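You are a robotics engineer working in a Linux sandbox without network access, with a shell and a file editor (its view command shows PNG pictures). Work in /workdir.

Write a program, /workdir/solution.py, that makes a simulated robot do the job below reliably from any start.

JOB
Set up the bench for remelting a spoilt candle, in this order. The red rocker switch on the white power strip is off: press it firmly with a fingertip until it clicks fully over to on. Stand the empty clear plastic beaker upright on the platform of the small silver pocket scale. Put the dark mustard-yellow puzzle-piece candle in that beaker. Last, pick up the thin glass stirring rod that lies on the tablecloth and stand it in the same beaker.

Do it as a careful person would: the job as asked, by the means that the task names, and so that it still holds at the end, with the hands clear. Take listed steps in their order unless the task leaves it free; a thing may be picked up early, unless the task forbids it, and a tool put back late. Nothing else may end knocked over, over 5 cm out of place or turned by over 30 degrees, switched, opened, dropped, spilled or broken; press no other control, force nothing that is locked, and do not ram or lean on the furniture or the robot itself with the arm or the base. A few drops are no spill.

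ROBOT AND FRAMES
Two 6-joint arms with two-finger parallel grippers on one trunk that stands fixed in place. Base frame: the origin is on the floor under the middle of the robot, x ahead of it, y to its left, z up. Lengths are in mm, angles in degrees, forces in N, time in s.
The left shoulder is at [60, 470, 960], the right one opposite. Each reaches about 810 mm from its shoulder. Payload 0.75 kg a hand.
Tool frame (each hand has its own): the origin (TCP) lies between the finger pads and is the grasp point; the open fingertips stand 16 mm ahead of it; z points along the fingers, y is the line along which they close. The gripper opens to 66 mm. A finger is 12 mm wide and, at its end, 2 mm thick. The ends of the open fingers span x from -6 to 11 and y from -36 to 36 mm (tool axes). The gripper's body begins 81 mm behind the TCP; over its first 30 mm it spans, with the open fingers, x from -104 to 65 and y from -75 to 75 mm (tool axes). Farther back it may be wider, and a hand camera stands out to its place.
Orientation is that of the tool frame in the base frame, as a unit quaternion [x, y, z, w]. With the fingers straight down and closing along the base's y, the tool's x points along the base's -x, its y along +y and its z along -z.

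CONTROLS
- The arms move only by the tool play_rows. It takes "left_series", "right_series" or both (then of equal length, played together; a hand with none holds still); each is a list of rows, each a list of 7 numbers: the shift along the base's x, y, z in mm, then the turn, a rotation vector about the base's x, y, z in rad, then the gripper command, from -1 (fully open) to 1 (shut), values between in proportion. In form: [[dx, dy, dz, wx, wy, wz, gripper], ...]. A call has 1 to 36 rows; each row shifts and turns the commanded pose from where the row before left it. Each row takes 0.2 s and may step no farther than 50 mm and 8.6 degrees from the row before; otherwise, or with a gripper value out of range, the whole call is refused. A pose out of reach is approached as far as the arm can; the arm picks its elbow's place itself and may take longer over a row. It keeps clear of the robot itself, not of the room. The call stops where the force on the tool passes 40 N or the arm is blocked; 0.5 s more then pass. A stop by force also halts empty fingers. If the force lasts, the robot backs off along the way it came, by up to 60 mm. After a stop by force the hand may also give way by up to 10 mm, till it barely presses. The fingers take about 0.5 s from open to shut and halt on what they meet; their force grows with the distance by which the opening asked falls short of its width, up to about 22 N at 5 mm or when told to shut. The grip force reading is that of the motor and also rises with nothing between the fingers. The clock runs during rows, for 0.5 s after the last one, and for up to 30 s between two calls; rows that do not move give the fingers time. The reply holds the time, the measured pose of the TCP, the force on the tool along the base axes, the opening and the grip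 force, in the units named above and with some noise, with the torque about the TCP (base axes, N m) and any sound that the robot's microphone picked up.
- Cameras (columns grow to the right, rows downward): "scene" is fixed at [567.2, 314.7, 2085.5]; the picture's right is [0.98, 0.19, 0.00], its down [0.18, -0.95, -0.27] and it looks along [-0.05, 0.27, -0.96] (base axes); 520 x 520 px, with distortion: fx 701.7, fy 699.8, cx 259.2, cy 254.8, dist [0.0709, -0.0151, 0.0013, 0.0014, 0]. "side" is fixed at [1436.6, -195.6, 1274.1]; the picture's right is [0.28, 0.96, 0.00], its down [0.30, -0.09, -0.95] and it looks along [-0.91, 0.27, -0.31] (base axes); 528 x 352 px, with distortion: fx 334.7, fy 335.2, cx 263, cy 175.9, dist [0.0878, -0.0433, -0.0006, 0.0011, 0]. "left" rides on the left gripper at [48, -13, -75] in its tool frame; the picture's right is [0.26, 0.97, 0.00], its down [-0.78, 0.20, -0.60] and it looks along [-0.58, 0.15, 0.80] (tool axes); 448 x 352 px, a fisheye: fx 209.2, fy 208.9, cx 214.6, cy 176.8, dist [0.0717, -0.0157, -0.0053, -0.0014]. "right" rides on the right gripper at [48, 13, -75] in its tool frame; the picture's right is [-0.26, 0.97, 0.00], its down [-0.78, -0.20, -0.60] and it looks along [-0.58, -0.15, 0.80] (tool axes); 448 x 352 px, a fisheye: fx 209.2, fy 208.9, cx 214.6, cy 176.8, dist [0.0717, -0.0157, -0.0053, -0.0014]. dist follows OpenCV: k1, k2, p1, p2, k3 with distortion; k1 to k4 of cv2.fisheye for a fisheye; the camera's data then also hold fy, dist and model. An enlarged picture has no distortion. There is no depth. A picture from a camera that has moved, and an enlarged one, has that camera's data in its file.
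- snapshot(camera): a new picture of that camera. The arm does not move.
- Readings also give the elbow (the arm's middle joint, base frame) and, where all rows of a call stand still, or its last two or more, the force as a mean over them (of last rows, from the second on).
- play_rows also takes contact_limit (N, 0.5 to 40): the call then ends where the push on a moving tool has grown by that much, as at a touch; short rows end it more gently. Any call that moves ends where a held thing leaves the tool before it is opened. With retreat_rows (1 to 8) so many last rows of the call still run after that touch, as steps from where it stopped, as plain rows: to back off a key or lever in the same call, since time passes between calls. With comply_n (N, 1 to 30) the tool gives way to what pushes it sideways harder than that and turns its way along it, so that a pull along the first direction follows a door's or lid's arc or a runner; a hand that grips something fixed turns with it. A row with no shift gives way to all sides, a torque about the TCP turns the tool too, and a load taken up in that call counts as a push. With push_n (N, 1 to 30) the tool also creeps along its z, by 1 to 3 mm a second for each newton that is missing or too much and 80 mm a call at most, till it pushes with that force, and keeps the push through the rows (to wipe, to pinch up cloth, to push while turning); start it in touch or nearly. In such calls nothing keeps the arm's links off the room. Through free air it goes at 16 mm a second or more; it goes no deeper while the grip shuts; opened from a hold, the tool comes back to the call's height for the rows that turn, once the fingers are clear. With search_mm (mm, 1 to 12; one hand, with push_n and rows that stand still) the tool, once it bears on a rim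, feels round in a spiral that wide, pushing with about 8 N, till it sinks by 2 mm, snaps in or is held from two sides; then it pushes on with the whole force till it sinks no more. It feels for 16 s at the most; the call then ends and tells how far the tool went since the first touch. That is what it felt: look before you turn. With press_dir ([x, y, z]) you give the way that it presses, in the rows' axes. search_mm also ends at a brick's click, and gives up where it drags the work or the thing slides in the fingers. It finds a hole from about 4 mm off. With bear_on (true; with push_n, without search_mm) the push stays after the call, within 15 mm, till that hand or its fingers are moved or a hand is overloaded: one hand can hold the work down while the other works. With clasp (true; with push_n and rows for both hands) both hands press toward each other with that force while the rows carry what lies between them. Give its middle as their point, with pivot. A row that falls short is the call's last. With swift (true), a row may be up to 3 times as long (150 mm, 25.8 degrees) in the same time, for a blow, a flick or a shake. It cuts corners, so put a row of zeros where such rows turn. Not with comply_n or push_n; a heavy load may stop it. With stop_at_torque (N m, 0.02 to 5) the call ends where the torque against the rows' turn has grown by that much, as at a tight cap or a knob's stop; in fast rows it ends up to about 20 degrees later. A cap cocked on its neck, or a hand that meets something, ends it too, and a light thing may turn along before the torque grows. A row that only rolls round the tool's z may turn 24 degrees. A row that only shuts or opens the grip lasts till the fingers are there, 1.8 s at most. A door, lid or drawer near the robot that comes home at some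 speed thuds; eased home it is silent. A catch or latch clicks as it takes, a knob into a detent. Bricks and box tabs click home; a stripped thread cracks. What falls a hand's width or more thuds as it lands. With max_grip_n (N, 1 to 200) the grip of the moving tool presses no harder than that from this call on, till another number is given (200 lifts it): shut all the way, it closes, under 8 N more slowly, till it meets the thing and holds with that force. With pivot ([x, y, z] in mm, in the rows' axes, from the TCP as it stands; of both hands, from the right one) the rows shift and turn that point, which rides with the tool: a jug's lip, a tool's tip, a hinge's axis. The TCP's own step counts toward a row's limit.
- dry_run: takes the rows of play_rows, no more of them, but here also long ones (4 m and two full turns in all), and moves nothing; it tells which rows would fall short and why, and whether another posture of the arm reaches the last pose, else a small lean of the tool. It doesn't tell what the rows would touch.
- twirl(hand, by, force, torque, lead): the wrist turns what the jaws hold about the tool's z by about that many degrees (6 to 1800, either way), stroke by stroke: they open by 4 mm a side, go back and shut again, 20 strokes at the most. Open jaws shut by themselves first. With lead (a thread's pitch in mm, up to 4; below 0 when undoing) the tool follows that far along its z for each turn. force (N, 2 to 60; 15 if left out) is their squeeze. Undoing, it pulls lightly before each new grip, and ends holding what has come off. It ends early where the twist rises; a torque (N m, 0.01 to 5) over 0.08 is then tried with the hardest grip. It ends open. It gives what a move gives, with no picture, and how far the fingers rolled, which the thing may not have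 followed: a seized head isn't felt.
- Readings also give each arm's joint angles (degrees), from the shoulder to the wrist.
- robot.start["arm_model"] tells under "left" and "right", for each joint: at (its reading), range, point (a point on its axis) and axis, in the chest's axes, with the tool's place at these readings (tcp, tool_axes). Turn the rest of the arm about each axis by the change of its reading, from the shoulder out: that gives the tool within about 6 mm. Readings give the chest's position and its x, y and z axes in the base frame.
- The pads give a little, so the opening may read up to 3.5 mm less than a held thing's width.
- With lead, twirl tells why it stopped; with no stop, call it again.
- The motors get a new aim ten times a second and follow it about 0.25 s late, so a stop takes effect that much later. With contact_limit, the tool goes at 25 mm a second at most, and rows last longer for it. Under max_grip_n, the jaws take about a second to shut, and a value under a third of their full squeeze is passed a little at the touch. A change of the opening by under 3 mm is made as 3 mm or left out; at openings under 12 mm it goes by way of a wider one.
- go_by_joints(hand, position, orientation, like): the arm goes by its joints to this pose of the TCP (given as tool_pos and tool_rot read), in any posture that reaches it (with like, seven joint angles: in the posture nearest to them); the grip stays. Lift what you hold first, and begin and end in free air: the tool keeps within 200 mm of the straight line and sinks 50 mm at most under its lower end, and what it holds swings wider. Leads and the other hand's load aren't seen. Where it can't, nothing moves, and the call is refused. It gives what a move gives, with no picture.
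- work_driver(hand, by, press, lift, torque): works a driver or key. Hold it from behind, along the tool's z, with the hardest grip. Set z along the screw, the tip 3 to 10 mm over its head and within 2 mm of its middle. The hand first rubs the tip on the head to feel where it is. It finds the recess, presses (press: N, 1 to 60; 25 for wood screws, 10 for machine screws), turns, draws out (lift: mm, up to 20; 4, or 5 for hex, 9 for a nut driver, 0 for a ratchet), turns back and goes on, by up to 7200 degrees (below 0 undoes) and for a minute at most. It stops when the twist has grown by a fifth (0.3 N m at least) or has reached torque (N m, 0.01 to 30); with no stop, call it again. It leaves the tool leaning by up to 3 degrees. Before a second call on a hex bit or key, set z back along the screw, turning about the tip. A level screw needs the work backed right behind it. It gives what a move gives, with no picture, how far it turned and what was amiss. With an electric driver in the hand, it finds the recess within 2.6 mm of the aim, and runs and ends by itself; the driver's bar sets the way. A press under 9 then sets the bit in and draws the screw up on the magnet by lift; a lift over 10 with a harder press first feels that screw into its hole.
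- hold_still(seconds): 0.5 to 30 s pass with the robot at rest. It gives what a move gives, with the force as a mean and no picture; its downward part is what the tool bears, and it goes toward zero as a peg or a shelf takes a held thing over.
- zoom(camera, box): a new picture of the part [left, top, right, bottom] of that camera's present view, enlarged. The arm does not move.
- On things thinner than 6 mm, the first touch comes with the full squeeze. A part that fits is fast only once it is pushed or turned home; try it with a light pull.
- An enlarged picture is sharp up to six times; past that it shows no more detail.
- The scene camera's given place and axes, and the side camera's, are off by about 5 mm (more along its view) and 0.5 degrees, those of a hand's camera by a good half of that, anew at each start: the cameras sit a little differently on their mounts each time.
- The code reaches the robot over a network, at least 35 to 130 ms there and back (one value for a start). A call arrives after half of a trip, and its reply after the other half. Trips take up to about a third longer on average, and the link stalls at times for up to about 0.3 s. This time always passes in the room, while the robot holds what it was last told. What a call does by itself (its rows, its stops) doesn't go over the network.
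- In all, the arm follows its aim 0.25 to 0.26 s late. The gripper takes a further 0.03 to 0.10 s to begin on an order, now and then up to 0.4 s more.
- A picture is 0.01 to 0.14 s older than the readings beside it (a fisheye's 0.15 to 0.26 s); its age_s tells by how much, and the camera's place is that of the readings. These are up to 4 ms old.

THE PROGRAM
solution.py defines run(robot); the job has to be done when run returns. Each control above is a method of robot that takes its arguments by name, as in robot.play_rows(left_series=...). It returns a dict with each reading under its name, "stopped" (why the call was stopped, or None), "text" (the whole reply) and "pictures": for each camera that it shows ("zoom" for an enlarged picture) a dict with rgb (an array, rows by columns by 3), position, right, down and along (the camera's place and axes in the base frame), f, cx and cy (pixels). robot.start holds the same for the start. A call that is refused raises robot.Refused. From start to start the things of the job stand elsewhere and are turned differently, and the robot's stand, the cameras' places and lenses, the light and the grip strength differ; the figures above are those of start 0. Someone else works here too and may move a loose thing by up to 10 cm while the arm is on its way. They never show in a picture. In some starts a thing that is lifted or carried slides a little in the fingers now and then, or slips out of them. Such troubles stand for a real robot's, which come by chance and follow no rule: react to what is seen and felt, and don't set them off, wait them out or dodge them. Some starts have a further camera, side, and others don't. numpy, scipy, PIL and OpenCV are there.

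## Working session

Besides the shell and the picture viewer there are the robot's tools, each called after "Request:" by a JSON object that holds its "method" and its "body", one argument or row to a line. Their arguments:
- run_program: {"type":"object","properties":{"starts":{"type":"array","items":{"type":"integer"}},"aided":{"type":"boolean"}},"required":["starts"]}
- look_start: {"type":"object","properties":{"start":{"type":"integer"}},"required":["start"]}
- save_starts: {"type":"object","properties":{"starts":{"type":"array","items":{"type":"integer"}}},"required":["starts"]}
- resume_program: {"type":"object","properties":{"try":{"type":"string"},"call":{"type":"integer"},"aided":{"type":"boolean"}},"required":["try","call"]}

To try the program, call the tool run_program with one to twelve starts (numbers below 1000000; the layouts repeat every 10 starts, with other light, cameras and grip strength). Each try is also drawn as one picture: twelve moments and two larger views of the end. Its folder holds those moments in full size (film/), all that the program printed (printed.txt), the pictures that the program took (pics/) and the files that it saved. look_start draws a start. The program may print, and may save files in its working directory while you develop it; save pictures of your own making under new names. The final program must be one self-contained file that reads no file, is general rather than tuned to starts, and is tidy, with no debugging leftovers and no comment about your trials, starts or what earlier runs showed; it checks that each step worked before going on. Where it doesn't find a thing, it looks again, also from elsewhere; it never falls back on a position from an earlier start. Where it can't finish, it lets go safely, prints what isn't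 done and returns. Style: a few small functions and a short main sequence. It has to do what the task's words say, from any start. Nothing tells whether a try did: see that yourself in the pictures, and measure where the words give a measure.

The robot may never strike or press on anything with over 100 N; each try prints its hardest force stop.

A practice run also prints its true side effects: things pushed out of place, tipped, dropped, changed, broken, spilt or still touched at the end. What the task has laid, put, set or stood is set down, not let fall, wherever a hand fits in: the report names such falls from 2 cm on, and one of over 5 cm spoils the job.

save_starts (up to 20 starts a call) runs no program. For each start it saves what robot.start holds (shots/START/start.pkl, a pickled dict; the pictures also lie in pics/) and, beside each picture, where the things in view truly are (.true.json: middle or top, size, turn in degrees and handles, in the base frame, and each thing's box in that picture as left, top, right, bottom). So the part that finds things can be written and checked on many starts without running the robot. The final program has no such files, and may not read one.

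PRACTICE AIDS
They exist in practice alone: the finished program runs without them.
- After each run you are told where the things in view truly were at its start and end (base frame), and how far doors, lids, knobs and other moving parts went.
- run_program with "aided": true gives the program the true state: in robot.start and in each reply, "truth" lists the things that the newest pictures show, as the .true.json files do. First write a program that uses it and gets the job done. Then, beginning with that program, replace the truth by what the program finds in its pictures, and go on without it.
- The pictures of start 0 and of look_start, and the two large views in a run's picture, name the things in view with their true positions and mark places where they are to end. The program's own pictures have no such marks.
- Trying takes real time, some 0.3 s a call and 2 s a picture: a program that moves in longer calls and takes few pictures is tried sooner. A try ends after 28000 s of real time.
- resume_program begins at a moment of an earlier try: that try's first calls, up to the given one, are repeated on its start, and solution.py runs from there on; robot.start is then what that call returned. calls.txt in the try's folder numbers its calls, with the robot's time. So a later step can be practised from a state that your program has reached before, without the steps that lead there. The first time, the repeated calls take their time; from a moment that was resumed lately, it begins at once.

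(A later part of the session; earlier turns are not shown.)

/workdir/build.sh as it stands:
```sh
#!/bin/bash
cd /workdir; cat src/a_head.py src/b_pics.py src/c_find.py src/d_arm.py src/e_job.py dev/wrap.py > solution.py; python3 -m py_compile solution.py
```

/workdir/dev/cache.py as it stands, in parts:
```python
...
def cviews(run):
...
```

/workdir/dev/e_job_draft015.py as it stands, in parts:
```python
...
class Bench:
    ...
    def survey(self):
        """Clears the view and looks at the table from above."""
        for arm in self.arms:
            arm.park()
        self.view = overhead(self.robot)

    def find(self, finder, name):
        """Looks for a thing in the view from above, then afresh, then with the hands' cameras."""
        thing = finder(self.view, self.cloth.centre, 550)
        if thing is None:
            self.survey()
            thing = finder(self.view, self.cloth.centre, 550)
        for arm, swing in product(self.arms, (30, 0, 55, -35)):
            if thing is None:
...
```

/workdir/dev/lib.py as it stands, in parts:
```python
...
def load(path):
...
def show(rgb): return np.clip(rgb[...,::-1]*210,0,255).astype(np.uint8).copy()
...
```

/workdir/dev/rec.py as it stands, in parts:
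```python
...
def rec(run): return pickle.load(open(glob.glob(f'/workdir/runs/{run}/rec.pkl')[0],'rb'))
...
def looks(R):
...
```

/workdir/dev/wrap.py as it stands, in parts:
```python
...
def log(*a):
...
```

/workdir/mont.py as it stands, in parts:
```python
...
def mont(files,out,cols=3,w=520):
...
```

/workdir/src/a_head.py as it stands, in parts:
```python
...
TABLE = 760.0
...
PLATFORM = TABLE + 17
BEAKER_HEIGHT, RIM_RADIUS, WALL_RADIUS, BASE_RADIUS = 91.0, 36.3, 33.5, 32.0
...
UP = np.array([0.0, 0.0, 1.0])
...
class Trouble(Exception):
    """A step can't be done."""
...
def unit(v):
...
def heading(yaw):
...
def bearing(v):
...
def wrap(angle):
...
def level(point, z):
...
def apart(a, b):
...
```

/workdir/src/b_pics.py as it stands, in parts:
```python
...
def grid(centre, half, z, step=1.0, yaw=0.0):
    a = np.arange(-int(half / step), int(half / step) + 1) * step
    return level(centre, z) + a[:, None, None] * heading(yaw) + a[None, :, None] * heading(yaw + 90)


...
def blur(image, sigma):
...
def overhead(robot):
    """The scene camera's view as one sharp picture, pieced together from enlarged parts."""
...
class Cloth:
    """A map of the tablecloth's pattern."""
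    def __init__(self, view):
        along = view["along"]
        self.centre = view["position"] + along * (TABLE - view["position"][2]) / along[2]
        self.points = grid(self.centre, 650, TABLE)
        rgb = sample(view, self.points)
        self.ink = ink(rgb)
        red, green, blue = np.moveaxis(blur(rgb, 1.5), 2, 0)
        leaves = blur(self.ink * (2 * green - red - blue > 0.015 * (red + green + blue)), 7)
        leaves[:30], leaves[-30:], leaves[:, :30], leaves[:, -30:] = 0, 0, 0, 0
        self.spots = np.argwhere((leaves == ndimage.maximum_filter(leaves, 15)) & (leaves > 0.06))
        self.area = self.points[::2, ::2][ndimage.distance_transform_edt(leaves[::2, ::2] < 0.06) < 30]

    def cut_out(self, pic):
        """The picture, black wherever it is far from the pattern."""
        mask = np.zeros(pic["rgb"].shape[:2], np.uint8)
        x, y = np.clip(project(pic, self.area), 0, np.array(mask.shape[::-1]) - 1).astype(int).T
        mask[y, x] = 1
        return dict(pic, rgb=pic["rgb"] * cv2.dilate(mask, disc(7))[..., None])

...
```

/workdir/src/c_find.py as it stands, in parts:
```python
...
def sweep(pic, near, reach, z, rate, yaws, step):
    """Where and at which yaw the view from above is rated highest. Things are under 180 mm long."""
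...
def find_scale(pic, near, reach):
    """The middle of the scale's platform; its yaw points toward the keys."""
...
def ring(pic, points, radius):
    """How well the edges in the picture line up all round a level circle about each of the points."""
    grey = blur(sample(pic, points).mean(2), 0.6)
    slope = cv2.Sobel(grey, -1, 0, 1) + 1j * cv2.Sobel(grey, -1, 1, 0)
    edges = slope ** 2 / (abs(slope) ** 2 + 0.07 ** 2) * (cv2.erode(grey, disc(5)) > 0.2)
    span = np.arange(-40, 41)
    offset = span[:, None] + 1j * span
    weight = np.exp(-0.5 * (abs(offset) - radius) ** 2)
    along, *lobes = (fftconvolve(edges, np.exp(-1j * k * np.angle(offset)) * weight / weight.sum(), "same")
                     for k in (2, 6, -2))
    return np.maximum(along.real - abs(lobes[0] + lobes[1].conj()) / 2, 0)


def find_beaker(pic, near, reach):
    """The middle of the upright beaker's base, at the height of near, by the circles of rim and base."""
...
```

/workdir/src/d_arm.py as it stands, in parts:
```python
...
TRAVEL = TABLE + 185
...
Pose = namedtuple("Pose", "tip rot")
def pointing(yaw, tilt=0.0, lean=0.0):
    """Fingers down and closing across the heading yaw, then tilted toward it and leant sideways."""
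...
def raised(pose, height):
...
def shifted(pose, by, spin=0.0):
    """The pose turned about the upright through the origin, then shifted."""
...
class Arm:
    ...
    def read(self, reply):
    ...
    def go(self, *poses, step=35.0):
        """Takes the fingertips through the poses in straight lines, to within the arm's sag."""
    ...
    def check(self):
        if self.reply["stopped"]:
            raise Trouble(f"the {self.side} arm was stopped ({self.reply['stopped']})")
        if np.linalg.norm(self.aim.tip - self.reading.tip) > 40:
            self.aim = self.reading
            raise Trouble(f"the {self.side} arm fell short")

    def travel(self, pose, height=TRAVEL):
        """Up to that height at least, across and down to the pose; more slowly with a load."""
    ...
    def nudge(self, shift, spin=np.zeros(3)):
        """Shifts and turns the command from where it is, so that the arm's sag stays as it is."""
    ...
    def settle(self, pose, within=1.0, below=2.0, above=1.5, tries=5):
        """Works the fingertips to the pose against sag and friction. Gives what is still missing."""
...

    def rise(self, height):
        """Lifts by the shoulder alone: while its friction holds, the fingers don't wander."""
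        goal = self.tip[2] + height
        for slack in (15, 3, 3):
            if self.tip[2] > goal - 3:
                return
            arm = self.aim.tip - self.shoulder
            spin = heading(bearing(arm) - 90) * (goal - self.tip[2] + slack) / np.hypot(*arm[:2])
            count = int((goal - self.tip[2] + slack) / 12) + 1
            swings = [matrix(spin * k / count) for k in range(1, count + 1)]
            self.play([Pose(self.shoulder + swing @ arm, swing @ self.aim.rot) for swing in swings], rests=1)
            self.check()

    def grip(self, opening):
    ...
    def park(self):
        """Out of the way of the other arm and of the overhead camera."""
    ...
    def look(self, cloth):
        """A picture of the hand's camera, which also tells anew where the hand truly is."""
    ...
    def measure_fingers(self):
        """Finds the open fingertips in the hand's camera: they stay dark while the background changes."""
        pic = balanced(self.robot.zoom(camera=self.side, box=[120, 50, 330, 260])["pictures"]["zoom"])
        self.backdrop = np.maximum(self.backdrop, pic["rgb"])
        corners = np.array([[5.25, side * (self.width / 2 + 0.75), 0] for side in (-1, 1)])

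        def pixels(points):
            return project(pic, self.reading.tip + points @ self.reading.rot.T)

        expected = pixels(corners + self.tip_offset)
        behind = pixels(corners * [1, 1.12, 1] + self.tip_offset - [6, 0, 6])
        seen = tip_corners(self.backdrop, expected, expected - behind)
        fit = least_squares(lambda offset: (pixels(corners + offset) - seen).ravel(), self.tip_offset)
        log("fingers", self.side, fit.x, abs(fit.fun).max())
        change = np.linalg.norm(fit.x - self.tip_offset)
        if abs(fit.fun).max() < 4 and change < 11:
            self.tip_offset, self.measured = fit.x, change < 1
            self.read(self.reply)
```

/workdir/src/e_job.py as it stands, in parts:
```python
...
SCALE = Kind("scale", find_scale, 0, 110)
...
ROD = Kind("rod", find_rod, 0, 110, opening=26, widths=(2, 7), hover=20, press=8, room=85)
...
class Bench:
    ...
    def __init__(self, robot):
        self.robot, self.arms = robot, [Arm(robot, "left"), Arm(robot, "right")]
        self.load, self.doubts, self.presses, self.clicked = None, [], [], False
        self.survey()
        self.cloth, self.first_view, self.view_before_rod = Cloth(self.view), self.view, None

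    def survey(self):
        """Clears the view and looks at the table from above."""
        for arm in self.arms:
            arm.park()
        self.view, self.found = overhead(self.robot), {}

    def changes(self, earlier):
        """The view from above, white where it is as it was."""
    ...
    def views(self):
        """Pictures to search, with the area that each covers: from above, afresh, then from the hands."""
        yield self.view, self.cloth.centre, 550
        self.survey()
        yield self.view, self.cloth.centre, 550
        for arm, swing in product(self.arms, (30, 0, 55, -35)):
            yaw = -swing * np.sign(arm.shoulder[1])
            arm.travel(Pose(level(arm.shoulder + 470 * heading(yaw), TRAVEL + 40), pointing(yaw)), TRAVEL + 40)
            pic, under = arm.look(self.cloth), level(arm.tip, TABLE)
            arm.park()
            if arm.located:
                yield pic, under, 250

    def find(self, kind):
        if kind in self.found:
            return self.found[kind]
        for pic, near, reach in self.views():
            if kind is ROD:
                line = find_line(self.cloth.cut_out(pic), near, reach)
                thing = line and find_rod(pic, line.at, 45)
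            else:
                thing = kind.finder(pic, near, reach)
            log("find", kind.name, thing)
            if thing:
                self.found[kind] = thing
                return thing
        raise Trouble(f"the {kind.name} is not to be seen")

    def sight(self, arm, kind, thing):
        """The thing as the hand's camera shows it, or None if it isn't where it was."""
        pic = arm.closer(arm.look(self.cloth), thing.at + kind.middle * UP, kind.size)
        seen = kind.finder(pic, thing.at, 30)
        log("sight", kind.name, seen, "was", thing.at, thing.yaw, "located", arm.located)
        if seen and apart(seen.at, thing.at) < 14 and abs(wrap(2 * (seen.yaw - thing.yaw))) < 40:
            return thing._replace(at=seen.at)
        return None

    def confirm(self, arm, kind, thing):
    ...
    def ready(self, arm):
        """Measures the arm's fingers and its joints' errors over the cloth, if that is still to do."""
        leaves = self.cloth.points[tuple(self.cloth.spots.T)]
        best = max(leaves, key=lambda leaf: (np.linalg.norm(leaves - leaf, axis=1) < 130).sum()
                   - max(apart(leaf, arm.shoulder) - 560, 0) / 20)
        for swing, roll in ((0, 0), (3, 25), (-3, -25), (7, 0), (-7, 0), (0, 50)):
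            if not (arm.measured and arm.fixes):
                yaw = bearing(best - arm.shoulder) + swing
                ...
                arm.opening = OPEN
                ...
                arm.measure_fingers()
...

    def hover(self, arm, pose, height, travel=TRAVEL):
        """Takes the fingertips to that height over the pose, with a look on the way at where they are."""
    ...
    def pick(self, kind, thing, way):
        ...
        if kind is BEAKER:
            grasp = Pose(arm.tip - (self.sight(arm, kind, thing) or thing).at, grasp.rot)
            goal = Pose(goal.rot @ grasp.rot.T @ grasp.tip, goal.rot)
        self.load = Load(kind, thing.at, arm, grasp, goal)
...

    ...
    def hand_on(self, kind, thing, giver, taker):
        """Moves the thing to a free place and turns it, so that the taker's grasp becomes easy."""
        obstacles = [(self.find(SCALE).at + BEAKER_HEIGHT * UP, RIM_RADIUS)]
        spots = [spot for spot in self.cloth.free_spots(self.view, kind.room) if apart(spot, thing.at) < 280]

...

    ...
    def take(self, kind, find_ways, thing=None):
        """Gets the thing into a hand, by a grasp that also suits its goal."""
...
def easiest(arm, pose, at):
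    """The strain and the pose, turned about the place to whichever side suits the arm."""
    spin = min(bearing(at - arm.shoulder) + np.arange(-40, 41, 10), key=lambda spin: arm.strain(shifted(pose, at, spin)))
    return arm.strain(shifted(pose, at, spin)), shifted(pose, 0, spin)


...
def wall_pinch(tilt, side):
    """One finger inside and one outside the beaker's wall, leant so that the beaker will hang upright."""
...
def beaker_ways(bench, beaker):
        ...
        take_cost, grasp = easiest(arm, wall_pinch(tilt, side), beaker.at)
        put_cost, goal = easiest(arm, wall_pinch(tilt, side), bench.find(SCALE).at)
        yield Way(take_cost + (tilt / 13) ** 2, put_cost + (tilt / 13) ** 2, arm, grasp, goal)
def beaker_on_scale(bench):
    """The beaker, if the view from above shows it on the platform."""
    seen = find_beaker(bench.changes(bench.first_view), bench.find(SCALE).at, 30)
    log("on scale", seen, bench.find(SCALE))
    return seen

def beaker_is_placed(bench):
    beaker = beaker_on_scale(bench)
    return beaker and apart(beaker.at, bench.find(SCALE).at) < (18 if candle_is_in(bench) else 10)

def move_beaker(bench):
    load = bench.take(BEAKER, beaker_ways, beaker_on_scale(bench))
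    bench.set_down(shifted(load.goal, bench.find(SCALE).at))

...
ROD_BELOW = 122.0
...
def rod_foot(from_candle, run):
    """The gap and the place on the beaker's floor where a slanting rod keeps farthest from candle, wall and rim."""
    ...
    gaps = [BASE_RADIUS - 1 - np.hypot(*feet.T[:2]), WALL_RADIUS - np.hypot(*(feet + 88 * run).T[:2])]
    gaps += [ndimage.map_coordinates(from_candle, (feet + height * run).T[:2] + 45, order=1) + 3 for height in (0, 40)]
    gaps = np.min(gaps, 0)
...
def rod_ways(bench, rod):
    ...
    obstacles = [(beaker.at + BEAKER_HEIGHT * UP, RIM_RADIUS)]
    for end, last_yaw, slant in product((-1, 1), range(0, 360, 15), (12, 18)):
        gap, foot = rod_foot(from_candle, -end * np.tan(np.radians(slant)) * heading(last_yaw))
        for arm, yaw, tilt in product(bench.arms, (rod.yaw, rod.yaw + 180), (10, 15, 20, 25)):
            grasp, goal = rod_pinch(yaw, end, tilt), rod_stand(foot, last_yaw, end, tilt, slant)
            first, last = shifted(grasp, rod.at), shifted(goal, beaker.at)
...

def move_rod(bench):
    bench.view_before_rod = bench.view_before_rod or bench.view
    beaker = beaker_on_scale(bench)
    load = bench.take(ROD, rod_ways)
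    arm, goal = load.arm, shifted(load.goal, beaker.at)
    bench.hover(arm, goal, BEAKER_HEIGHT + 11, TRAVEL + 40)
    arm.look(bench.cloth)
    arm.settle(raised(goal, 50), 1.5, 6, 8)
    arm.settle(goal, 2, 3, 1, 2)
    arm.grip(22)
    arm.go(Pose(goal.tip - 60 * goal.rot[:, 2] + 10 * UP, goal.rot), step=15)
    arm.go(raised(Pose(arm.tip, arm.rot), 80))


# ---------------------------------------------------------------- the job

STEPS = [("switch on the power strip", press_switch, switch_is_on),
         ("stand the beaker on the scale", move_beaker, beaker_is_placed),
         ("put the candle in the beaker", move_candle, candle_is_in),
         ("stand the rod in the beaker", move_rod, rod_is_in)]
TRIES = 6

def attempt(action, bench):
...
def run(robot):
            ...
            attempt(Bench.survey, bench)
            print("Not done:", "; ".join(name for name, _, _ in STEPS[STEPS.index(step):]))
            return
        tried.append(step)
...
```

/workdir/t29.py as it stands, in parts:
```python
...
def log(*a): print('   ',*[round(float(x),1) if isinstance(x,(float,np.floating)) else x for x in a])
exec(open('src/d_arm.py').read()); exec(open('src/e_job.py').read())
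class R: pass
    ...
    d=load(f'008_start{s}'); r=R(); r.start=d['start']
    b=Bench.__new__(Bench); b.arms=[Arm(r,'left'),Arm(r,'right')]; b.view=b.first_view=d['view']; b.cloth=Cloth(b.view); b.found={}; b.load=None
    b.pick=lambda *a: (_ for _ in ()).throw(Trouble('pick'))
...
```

```bash
cd /workdir && cp -r src /tmp/src_016 && python3 - <<'E'
import re
def sub(path, old, new, n=1):
    s=open(path).read(); assert s.count(old)>=1, (path, old); 
    if n==1: assert s.count(old)==1, (path, old, s.count(old))
    open(path,'w').write(s.replace(old,new))
sub('src/b_pics.py','''    return level(centre, z) + a[:, None, None] * heading(yaw) + a[None, :, None] * heading(yaw + 90)
''','''    return np.float32(level(centre, z) + a[:, None, None] * heading(yaw)) + np.float32(a[:, None] * heading(yaw + 90))
''') if 'return level(centre, z) + a' in open('src/b_pics.py').read() else sub('src/a_head.py','''    return level(centre, z) + a[:, None, None] * heading(yaw) + a[None, :, None] * heading(yaw + 90)
''','''    return np.float32(level(centre, z) + a[:, None, None] * heading(yaw)) + np.float32(a[:, None] * heading(yaw + 90))
''')
sub('src/c_find.py','''    along, *lobes = (fftconvolve(edges, np.exp(-1j * k * np.angle(offset)) * weight / weight.sum(), "same")
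                     for k in (2, 6, -2))
''','''    kernels = [np.complex64(np.exp(-1j * k * np.angle(offset)) * weight / weight.sum()) for k in (2, 6, -2)]
    along, *lobes = (fftconvolve(edges, kernel, "same") for kernel in kernels)
''')
sub('src/d_arm.py','''        if np.linalg.norm(self.aim.tip - self.reading.tip) > 40:
            self.aim = self.reading
''','''        if np.linalg.norm(self.aim.tip - self.reading.tip) > 65:
''')
sub('src/d_arm.py','fit.x, change < 1\n','fit.x, change < 1.5\n')
sub('src/d_arm.py','''    def rise(self, height):
''','''    def lower(self, pose):
        """Down to the pose in short steps, or till the hand is held up. Gives the height that is left."""
        for _ in range(15):
            miss = pose.tip - self.tip
            if miss[2] > -2 or self.reading.tip[2] > self.aim.tip[2] + 10.5:
                break
            self.nudge(level(miss / 2, max(miss[2], -7)))
            self.check()
        return self.tip[2] - pose.tip[2]

    def rise(self, height):
''')
E
cat dev/cache.py dev/lib.py; cat dev/rec.py
```

```text
exec(open('/workdir/dev/rec.py').read().replace("__name__=='__main__'","False"))
import os
def cviews(run):
    p=f'/tmp/v_{run}.pkl'
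    if not os.path.exists(p): pickle.dump(views(rec(run)),open(p,'wb'))
    return pickle.load(open(p,'rb'))
import pickle,sys,time
sys.path.insert(0,'/workdir')
from mont import mont
exec(''.join(open(f'/workdir/src/{n}.py').read() for n in('a_head','b_pics','c_find')))
np.set_printoptions(precision=1,suppress=True,linewidth=170)
ALL=[]
class Fake:
    def __init__(s,d): s.d=d; s.k=0
    def snapshot(s,camera): return {'pictures':{'scene':s.d['scene']}}
    def zoom(s,camera,box): s.k+=1; return {'pictures':{'zoom':s.d['tiles'][(s.k-1)%len(s.d['tiles'])]}}
def load(path):
    d=pickle.load(open(f'/workdir/runs/{path}/data.pkl','rb'))
    d['T']={t['name']:t for t in d.get('truth',d['start']['truth'])}
    d['view']=overhead(Fake(d))
    return d
def show(rgb): return np.clip(rgb[...,::-1]*210,0,255).astype(np.uint8).copy()
def top(pic,c,h,z,n=200,yaw=0): return show(sample(pic,grid(c,h,z,h/n,yaw))[::-1,::-1])
exec(open('/workdir/dev/lib.py').read())
import glob
def rec(run): return pickle.load(open(glob.glob(f'/workdir/runs/{run}/rec.pkl')[0],'rb'))
def pics(R,a=0,b=9999,scene=False):
    out=[]
    for i,(n,k,r) in enumerate(R['rec']):
        if a<=i+1<=b and n in('snapshot','zoom') and (scene or k['camera']!='scene'):
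            im=list(r['pictures'].values())[0]['rgb'][...,::-1].copy(); cv2.putText(im,str(i+1),(3,16),0,0.6,(0,255,255),2); out.append(im)
    return out
NAMES={'b':'plastic beaker','c':'puzzle piece candle','r':'glass stirring rod','s':'pocket scale','w':'power strip switch'}
def truth(R,keys,a=0,b=9999):
    last={}
    for i,(n,k,r) in enumerate(R['rec']):
        if a<=i+1<=b and isinstance(r,dict):
            for t in r.get('truth',[]):
                for key in keys:
                    if t['name']==NAMES[key]:
                        s=f"{key} {[int(x) for x in t['centre']]} yaw {t.get('yaw')} tilt {t.get('tilt')} z {t.get('foot_top_z')}"
                        if last.get(key)!=s: print(i+1,s)
                        last[key]=s
if __name__=='__main__':
    R=rec(sys.argv[1]); a,b=int(sys.argv[2]),int(sys.argv[3])
    if int(sys.argv[4]): mont(pics(R,a,b),'/workdir/pics/a.png',int(sys.argv[4]),int(sys.argv[5]))
    if len(sys.argv)>6: truth(R,sys.argv[6],a,b)
class FakeRec:
    def __init__(s,R,i): s.R=R; s.i=i
    def snapshot(s,camera): s.i+=1; return s.R['rec'][s.i-1][2]
    def zoom(s,camera,box): s.i+=1; return s.R['rec'][s.i-1][2]
def views(R):
    "[(index, stitched view, truth dict)]"
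    out=[]
    for i,(n,k,r) in enumerate(R['rec']):
        if n=='snapshot' and k['camera']=='scene':
            out.append((i,overhead(FakeRec(R,i)),{t['name']:t for t in r.get('truth',[])}))
    return out
def looks(R):
    "[(index, located wide pic, zoom pic or None, truth, look record)]"
    out=[]
    for i,(n,k,r) in enumerate(R['rec']):
        if n=='look':
            raw=list(R['rec'][i-1][2]['pictures'].values())[0]; pic=dict(r,rgb=balanced(raw)['rgb']); z=None
            if i+1<len(R['rec']) and R['rec'][i+1][0]=='zoom' and R['rec'][i+1][1]['camera']!='scene':
                zr=R['rec'][i+1][2]['pictures']['zoom']; spin=axes(pic)@axes(raw).T
                z=placed(balanced(zr),pic['position'],spin@axes(zr))
            out.append((i+1,pic,z,{t['name']:t for t in R['rec'][i-1][2].get('truth',[])},k))
    return out
```

```bash
cd /workdir && cat > t32.py <<'E'
exec(open('/workdir/dev/cache.py').read())
ims=[]
for run in ['015_start0','015_start1','015_start5','016_start32','016_start33','016_start34','016_start35','016_start36','016_start37']:
    R=rec(run); V=cviews(run); sc=find_scale(V[0][1],Cloth(V[0][1]).centre,550)
    L=[l for l in looks(R) if apart(l[4]['tip'],sc.at)<50 and l[4]['tip'][2]<930][:2]
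    for i,pic,z,T,k in L:
        rough = sweep(pic, sc.at, 30, PLATFORM, rate_scale, range(0, 360, 10), 2)
        s=sweep(pic, rough.at, 12, PLATFORM, rate_scale, rough.yaw + np.arange(-7, 8), 1)
        print(run,i,k['tip'],s.at-sc.at,s.yaw,sc.yaw,round(s.score,2))
        if i==L[0][0]: ims.append(show(pic['rgb']))
mont(ims,'pics/a.png',3,448)
E
python3 t32.py
```

```text
015_start0 82 [670.6 638.8 871.3] [ 13.3 -17.9   0. ] 135 225 0.43
015_start0 87 [668.  638.4 850.7] [  7.7 -23.5   0. ] 140 225 0.44
015_start1 82 [495.1  -7.8 868. ] [ 15.5 -18.6   0. ] 101 181 0.37
015_start1 87 [493.9  -7.7 857.2] [ -3.9 -16.6   0. ] 73 181 0.35
015_start5 100 [540.1 124.8 870.8] [-8.5 26.5  0. ] 70 180 0.37
015_start5 105 [540.  124.  850.5] [ 1.4 15.5  0. ] 250 180 0.42
016_start32 115 [518.5 -17.3 905.1] [ 2.9 20.6  0. ] 274 179 0.33
016_start32 119 [517.7  -9.  866.4] [ 6.8 17.4  0. ] 235 179 0.32
016_start33 80 [506.4  -3.3 899.7] [ 8.4 16.3  0. ] 233 180 0.35
016_start33 85 [510.7  -2.  858.1] [18.8 -7.1  0. ] 183 180 0.35
016_start34 87 [517.2  -5.  901.6] [  6.5 -26.5   0. ] 93 180 0.36
016_start34 91 [523.    2.3 865.9] [ -2. -25.   0.] 91 180 0.37
016_start35 93 [587.1 195.7 865.6] [-18.5   8.    0. ] 7 181 0.39
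016_start35 108 [585.2 203.1 898.9] [-14.9  -3.9   0. ] 27 181 0.39
016_start36 73 [516.2 157.9 904.8] [-1.  1.  0.] 180 180 0.9
016_start36 77 [520.4 159.3 862.7] [-1.  1.  0.] 180 180 0.89
016_start37 74 [521.5  92.9 882.9] [  5.3 -15.1   0. ] 115 180 0.34
016_start37 79 [521.4  88.5 870.8] [ 12.  -18.9   0. ] 88 180 0.42
```

View /workdir/pics/a.png

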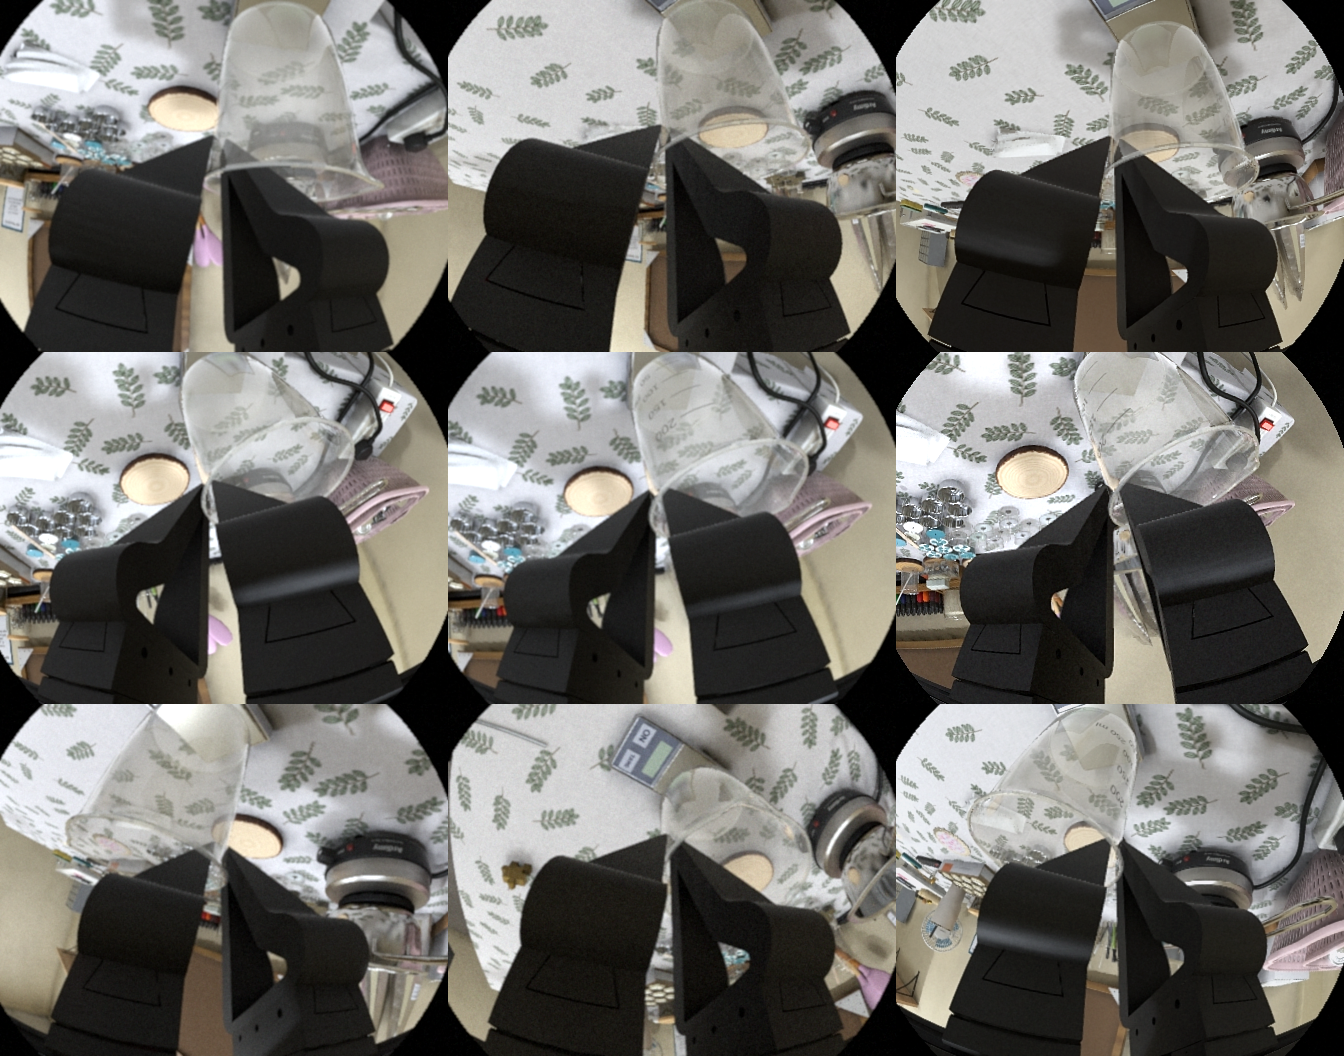

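```bash
cd /workdir && python3 - <<'E'
def sub(path, old, new, n=1):
    s=open(path).read(); assert s.count(old)>=1, (path, old); 
    if n==1: assert s.count(old)==1, (path, old, s.count(old))
    open(path,'w').write(s.replace(old,new))
J='src/e_job.py'
sub('src/b_pics.py','''    def cut_out(self, pic):
''','''    def pattern_near(self, point):
        """How many of the pattern's leaves lie round the point."""
        return (np.linalg.norm(self.points[tuple(self.spots.T)][:, :2] - point[:2], axis=1) < 130).sum()

    def cut_out(self, pic):
''')
sub(J,'''        self.load, self.doubts, self.presses, self.clicked = None, [], [], False
''','''        self.load, self.last_scale, self.doubts, self.presses, self.clicked = None, None, [], [], False
''')
sub(J,'''        self.view, self.found = overhead(self.robot), {}
''','''        self.view = overhead(self.robot)
        if self.last_scale:
            self.last_scale = find_scale(self.view, self.last_scale.at, 130) or self.last_scale

    def platform(self):
        """The middle of the scale's platform, as last seen."""
        self.last_scale = self.last_scale or self.find(SCALE)
        return self.last_scale.at
''')
sub(J,'''        for arm, swing in product(self.arms, (30, 0, 55, -35)):
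            yaw = -swing * np.sign(arm.shoulder[1])
            arm.travel(Pose(level(arm.shoulder + 470 * heading(yaw), TRAVEL + 40), pointing(yaw)), TRAVEL + 40)
            pic, under = arm.look(self.cloth), level(arm.tip, TABLE)
            arm.park()
            if arm.located:
                yield pic, under, 250

    def find(self, kind):
        if kind in self.found:
            return self.found[kind]
''','''        for arm, swing in product(self.arms, (60, 35, 10, -15)):
            yaw = -swing * np.sign(arm.shoulder[1])
            under = level(arm.shoulder + 470 * heading(yaw), TABLE)
            if self.cloth.pattern_near(under) >= 4:
                arm.travel(Pose(level(under, TRAVEL + 40), pointing(yaw)), TRAVEL + 40)
                pic = arm.look(self.cloth)
                arm.park()
                if arm.located:
                    yield pic, under, 250

    def find(self, kind):
''')
sub(J,'''            if thing:
                self.found[kind] = thing
                return thing
''','''            if thing:
                return thing
''')
sub(J,'''        if seen and apart(seen.at, thing.at) < 14 and abs(wrap(2 * (seen.yaw - thing.yaw))) < 40:
            return thing._replace(at=seen.at)
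        return None
''','''        if seen is None or abs(wrap(2 * (seen.yaw - thing.yaw))) > 40:
            return None
        shift, along = seen.at - thing.at, heading(thing.yaw)
        if kind is ROD:  # its ends show better from above
            shift = shift - np.clip(shift @ along, -15, 15) * along
        return thing._replace(at=thing.at + shift) if np.linalg.norm(shift) < 14 else None
''')
sub(J,'''        leaves = self.cloth.points[tuple(self.cloth.spots.T)]
        best = max(leaves, key=lambda leaf: (np.linalg.norm(leaves - leaf, axis=1) < 130).sum()
                   - max(apart(leaf, arm.shoulder) - 560, 0) / 20)
''','''        best = max(self.cloth.leaves, key=lambda leaf: self.cloth.pattern_near(leaf)
                   - max(apart(leaf, arm.shoulder) - 560, 0) / 20)
''')
sub('src/b_pics.py','''        return (np.linalg.norm(self.points[tuple(self.spots.T)][:, :2] - point[:2], axis=1) < 130).sum()
''','''        return (apart(self.leaves.T, point) < 130).sum()
''')
sub('src/b_pics.py','''        leaves = blur(self.ink * (2 * green - red - blue > 0.015 * (red + green + blue)), 7)
        leaves[:30], leaves[-30:], leaves[:, :30], leaves[:, -30:] = 0, 0, 0, 0
        self.spots = np.argwhere((leaves == ndimage.maximum_filter(leaves, 15)) & (leaves > 0.06))
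        self.area = self.points[::2, ::2][ndimage.distance_transform_edt(leaves[::2, ::2] < 0.06) < 30]
''','''        leafy = blur(self.ink * (2 * green - red - blue > 0.015 * (red + green + blue)), 7)
        leafy[:30], leafy[-30:], leafy[:, :30], leafy[:, -30:] = 0, 0, 0, 0
        self.spots = np.argwhere((leafy == ndimage.maximum_filter(leafy, 15)) & (leafy > 0.06))
        self.leaves = self.points[tuple(self.spots.T)]
        self.area = self.points[::2, ::2][ndimage.distance_transform_edt(leafy[::2, ::2] < 0.06) < 30]
''')
sub(J,'''            grasp = Pose(arm.tip - (self.sight(arm, kind, thing) or thing).at, grasp.rot)
''','''            grasp = Pose(arm.tip - thing.at, grasp.rot)
''')
sub(J,'''        obstacles = [(self.find(SCALE).at + BEAKER_HEIGHT * UP, RIM_RADIUS)]''','''        obstacles = [(self.platform() + BEAKER_HEIGHT * UP, RIM_RADIUS)]''')
sub(J,'''    spin = min(bearing(at - arm.shoulder) + np.arange(-40, 41, 10), key=lambda spin: arm.strain(shifted(pose, at, spin)))
    return arm.strain(shifted(pose, at, spin)), shifted(pose, 0, spin)
''','''    outward = bearing(at - arm.shoulder)
    strain, spin = min((arm.strain(shifted(pose, at, outward + spin)) + abs(spin) / 10, spin) for spin in range(-30, 31, 10))
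    return strain, shifted(pose, 0, outward + spin)
''')
sub(J,'''easiest(arm, wall_pinch(tilt, side), bench.find(SCALE).at)''','''easiest(arm, wall_pinch(tilt, side), bench.platform())''')
sub(J,'''    seen = find_beaker(bench.changes(bench.first_view), bench.find(SCALE).at, 30)
    log("on scale", seen, bench.find(SCALE))
''','''    seen = find_beaker(bench.changes(bench.first_view), bench.platform(), 50)
    log("on scale", seen, bench.platform())
''')
sub(J,'''apart(beaker.at, bench.find(SCALE).at) <''','''apart(beaker.at, bench.platform()) <''')
sub(J,'''shifted(load.goal, bench.find(SCALE).at))''','''shifted(load.goal, bench.platform()))''')
sub(J,'''order=1) + 3 for height in (0, 40)]''','''order=1) - 2 for height in (0, 40)]''')
sub(J,'''    for end, last_yaw, slant in product((-1, 1), range(0, 360, 15), (12, 18)):
        gap, foot = rod_foot(from_candle, -end * np.tan(np.radians(slant)) * heading(last_yaw))
        for arm, yaw, tilt in product(bench.arms, (rod.yaw, rod.yaw + 180), (10, 15, 20, 25)):
''','''    for arm, end, swing, slant in product(bench.arms, (-1, 1), range(-30, 31, 10), (6, 12)):
        last_yaw = bearing(beaker.at - arm.shoulder) + swing + 180 * (end == 1)
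        gap, foot = rod_foot(from_candle, -end * np.tan(np.radians(slant)) * heading(last_yaw))
        for yaw, tilt in product((rod.yaw, rod.yaw + 180), (10, 15, 20)):
''')
sub(J,'''    bench.hover(arm, goal, BEAKER_HEIGHT + 11, TRAVEL + 40)
    arm.look(bench.cloth)
    arm.settle(raised(goal, 50), 1.5, 6, 8)
    arm.settle(goal, 2, 3, 1, 2)
    arm.grip(22)
''','''    arm.travel(raised(goal, BEAKER_HEIGHT + 50), TRAVEL + 40)
    arm.settle(raised(goal, BEAKER_HEIGHT + 11), 1.5, 6, 8)
    for aside in (0, 5, 9):
        goal = shifted(load.goal, beaker.at + aside * unit(level(rod_end(load.goal), 0)))
        arm.settle(raised(goal, 58), 1.5, 6, 8)
        if arm.lower(goal) < 18:
            break
    else:
        raise Trouble("the rod doesn't get past the candle")
    arm.grip(22)
''')
sub(J,'''            print("Not done:", "; ".join(name for name, _, _ in STEPS[STEPS.index(step):]))
''','''            print("Not done:", "; ".join(name for name, _, is_done in STEPS if not attempt(is_done, bench)))
''')
E
grep -n "rod_end" src/*
```

```text
src/e_job.py:371:        goal = shifted(load.goal, beaker.at + aside * unit(level(rod_end(load.goal), 0)))
```

```bash
cd /workdir && python3 - <<'E'
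def sub(path, old, new, n=1):
    s=open(path).read(); assert s.count(old)==1, (path, old, s.count(old))
    open(path,'w').write(s.replace(old,new))
J='src/e_job.py'
s=open(J).read(); a=s.index('def move_rod(bench):'); b=s.index('# ---------------------------------------------------------------- the job')
open(J,'w').write(s[:a]+'''def move_rod(bench):
    """Lowers the rod through the middle of the rim; if the candle stops it, again nearer to the wall."""
    bench.view_before_rod = bench.view_before_rod or bench.view
    beaker = beaker_on_scale(bench)
    _, _, arm, grasp, goal = bench.take(ROD, rod_ways)
    foot = level(goal.tip - ROD_BELOW * goal.rot @ grasp.rot.T @ unit(level(grasp.tip, 0)), 0)
    entry = shifted(goal, beaker.at - foot / 2 + (BEAKER_HEIGHT + 11) * UP)
    arm.travel(raised(entry, 30), TRAVEL + 40)
    arm.settle(entry, 2, 6, 8)
    for aside in (0, 5, 9):
        stand = shifted(goal, beaker.at + aside * unit(foot))
        arm.settle(raised(stand, 58), 1.5, 6, 8)
        if arm.lower(stand) < 18:
            arm.grip(22)
            arm.go(Pose(arm.tip - 60 * goal.rot[:, 2] + 10 * UP, goal.rot), step=15)
            arm.go(raised(Pose(arm.tip, arm.rot), 80))
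            return
    raise Trouble("the rod doesn't get past the candle")


'''+s[b:])
E
sed -i 's/b.found={}; b.load=None/b.last_scale=None; b.load=None/' t29.py; ./build.sh; time python3 t29.py 0 2>&1 | cut -c1-200
```

```text
20
    find scale Thing(at=array([635.8, 638.9, 777. ], dtype=float32), yaw=np.int64(225), score=np.float64(0.9280543327331543))
    way beaker 15.8 8.1 left [-18.8  35.    7. ] [ -6.  -33.4  74.8] goal [ 14.3 -30.7  74.8] giver 12.5 left taker 2.6 left
        1.5 s
    way candle 3.2 21.0 left [-82.  20.   4.] [ 0.2 -1.1 36. ] goal [ 5.8  1.7 64. ] giver 3.0 left taker 21.0 left
        0.2 s
    way rod 2.9 -8.2 left [ 44.5 -10.    0. ] [27.8 27.3  0.4] goal [ 14.8 -12.8 124.3] giver 2.8 left taker -9.7 left
        0.2 s
21
    find scale Thing(at=array([501.4,  18.8, 777. ], dtype=float32), yaw=np.int64(180), score=np.float64(0.9117434024810791))
    way beaker 9.0 7.4 left [-69.8  35.    7. ] [-29.7 -16.3  74.8] goal [-20.4 -27.1  74.8] giver 0.1 right taker 5.2 left
        1.5 s
    way candle 11.7 33.0 left [-118.   35.    8.] [-1.  -1.9 36. ] goal [ 4.2 -4.3 72. ] giver 0.1 right taker 30.9 left
        0.2 s
    way rod 3.6 -6.2 right [  0.5 -10.    0. ] [39.   0.3  0.4] goal [ -5.9 -12.1 124.3] giver 3.5 right taker -9.6 left
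        0.2 s
22
    find scale Thing(at=array([507.2,  21.9, 777. ], dtype=float32), yaw=np.int64(180), score=np.float64(0.895477294921875))
    way beaker 9.9 8.8 right [60.7 35.   7. ] [ 31.7 -12.   74.8] goal [ 24.5 -23.4  74.8] giver 0.3 right taker 5.5 left
        1.5 s
    way candle 3.7 32.3 left [-176.   25.    0.] [-1.4 -0.1 36. ] goal [ 4.2 -4.2 68. ] giver 0.6 left taker 32.3 left
        0.2 s
    way rod 3.6 -6.2 right [  0.5 -10.    0. ] [39.   0.3  0.4] goal [ -5.9 -12.1 124.3] giver 3.6 right taker -9.5 left
        0.2 s
23
    find scale Thing(at=array([506.1,   5.9, 777. ], dtype=float32), yaw=np.int64(180), score=np.float64(0.9158748388290405))
    way beaker 6.5 7.8 right [40.8 30.   7. ] [ 25.2 -22.5  74. ] goal [ 19.1 -27.9  74. ] giver 0.4 right taker 6.4 left
        1.7 s
    way candle 1.4 39.1 right [-74.  35.   0.] [ 0.6 -2.  36. ] goal [ 4.1  4.4 76. ] giver 0.7 right taker 34.4 left
        0.2 s
    way rod 3.5 -6.1 right [  0.5 -10.    0. ] [39.   0.3  0.4] goal [ -5.8 -12.3 124.3] giver 3.4 right taker -9.6 left
        0.2 s
24
    find scale Thing(at=array([493.6,  23.9, 777. ], dtype=float32), yaw=np.int64(180), score=np.float64(0.912818431854248))
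    way beaker 7.4 8.8 right [29.9 30.  -7. ] [-12.9  31.2  74. ] goal [-29.6  16.3  74. ] giver 0.1 right taker 4.5 left
        1.6 s
    way candle 0.6 36.1 left [-106.   20.    0.] [-0.3 -1.  36. ] goal [-2.1  2.2 71. ] giver 0.1 right taker 27.4 left
        0.2 s
    way rod 3.6 -6.2 right [ -0. -10.   0.] [39.   0.   0.4] goal [ -5.9 -11.9 124.3] giver 3.6 right taker -9.6 left
        0.2 s
25
    find scale Thing(at=array([559.6, 173.7, 777. ], dtype=float32), yaw=np.int64(180), score=np.float64(0.9033738374710083))
    way beaker 17.9 12.1 left [-69.5  40.    7. ] [-29.3 -17.2  75.7] goal [ -0.5 -34.   75.7] giver 3.4 right taker 1.5 left
        1.8 s
    way candle 0.3 15.0 left [-38.  15.   0.] [ 0.6 -0.5 36. ] goal [ 5.2 -3.1 60. ] giver 0.2 left taker 15.0 left
        0.2 s
    way rod 3.0 -7.1 left [ -0.5 -10.    0. ] [39.  -0.3  0.4] goal [ 16.8  21.9 124.3] giver 2.8 left taker -9.5 left
        0.2 s
26
    find scale Thing(at=array([556.8, 154. , 777. ], dtype=float32), yaw=np.int64(180), score=np.float64(0.9166029691696167))
    way beaker 1.7 2.4 left [-50.8  15.   -7. ] [27.4 19.4 71.5] goal [15.  30.1 71.5] giver 1.7 left taker 2.4 left
        1.8 s
    way candle 54.7 21.0 left [ 14.  25. -16.] [ 1.4  0.3 36. ] goal [ 5.1 -3.2 64. ] giver 0.4 right taker 16.0 left
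        0.2 s
    way rod 3.1 -7.9 left [  0.5 -10.    0. ] [39.   0.3  0.4] goal [ -1.3 -18.5 124.3] giver 3.0 left taker -9.5 left
        0.2 s
27
    find scale Thing(at=array([504.5,  71.3, 777. ], dtype=float32), yaw=np.int64(180), score=np.float64(0.898896336555481))
    way beaker 7.2 5.5 left [-65.4  30.    7. ] [-28.6 -18.   74. ] goal [-19.1 -27.9  74. ] giver 0.3 right taker 2.5 left
        1.6 s
    way candle 0.6 20.4 left [-4. 15.  0.] [ 0.8 -0.1 36. ] goal [ 4.5 -4.  60. ] giver 0.5 left taker 20.4 left
        0.2 s
    way rod 5.1 -9.3 left [-180.5   10.     0. ] [39.  -0.3  0.4] goal [ 18.5  19.4 124.3] giver 3.4 left taker -10.0 left
        0.2 s
28
    find scale Thing(at=array([497.3,  73.5, 777. ], dtype=float32), yaw=np.int64(181), score=np.float64(0.9133758544921875))
    way beaker 8.9 8.7 left [-65.1  35.    7. ] [-28.3 -18.7  74.8] goal [-13.5 -31.1  74.8] giver 0.3 right taker 2.4 left
        1.7 s
    way candle 25.9 16.4 left [ 10.  20. -12.] [ 1.1  0.2 36. ] goal [ 4.4 -4.  60. ] giver 0.4 right taker 16.4 left
        0.2 s
    way rod 5.1 -9.1 left [-180.   10.    0.] [39.  -0.   0.4] goal [ 18.5  19.3 124.3] giver 3.4 left taker -10.0 left
        0.2 s
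29
    find scale Thing(at=array([566.8, 158.7, 777. ], dtype=float32), yaw=np.int64(180), score=np.float64(0.9100367426872253))
    way beaker 6.8 5.5 left [-61.7  30.    7. ] [-27.4 -19.8  74. ] goal [-13.8 -30.9  74. ] giver 2.1 right taker 2.5 left
        1.5 s
    way candle 1.1 18.6 left [42. 15.  0.] [ 0.6  0.5 36. ] goal [ 5.1 -3.1 60. ] giver 0.8 left taker 18.6 left
        0.2 s
    way rod 3.0 -7.7 left [  0. -10.   0.] [39.   0.   0.4] goal [ 16.7  21.7 124.3] giver 2.9 left taker -9.7 left
        0.2 s
real	1m36.984s
user	1m44.152s
sys	0m0.775s
```

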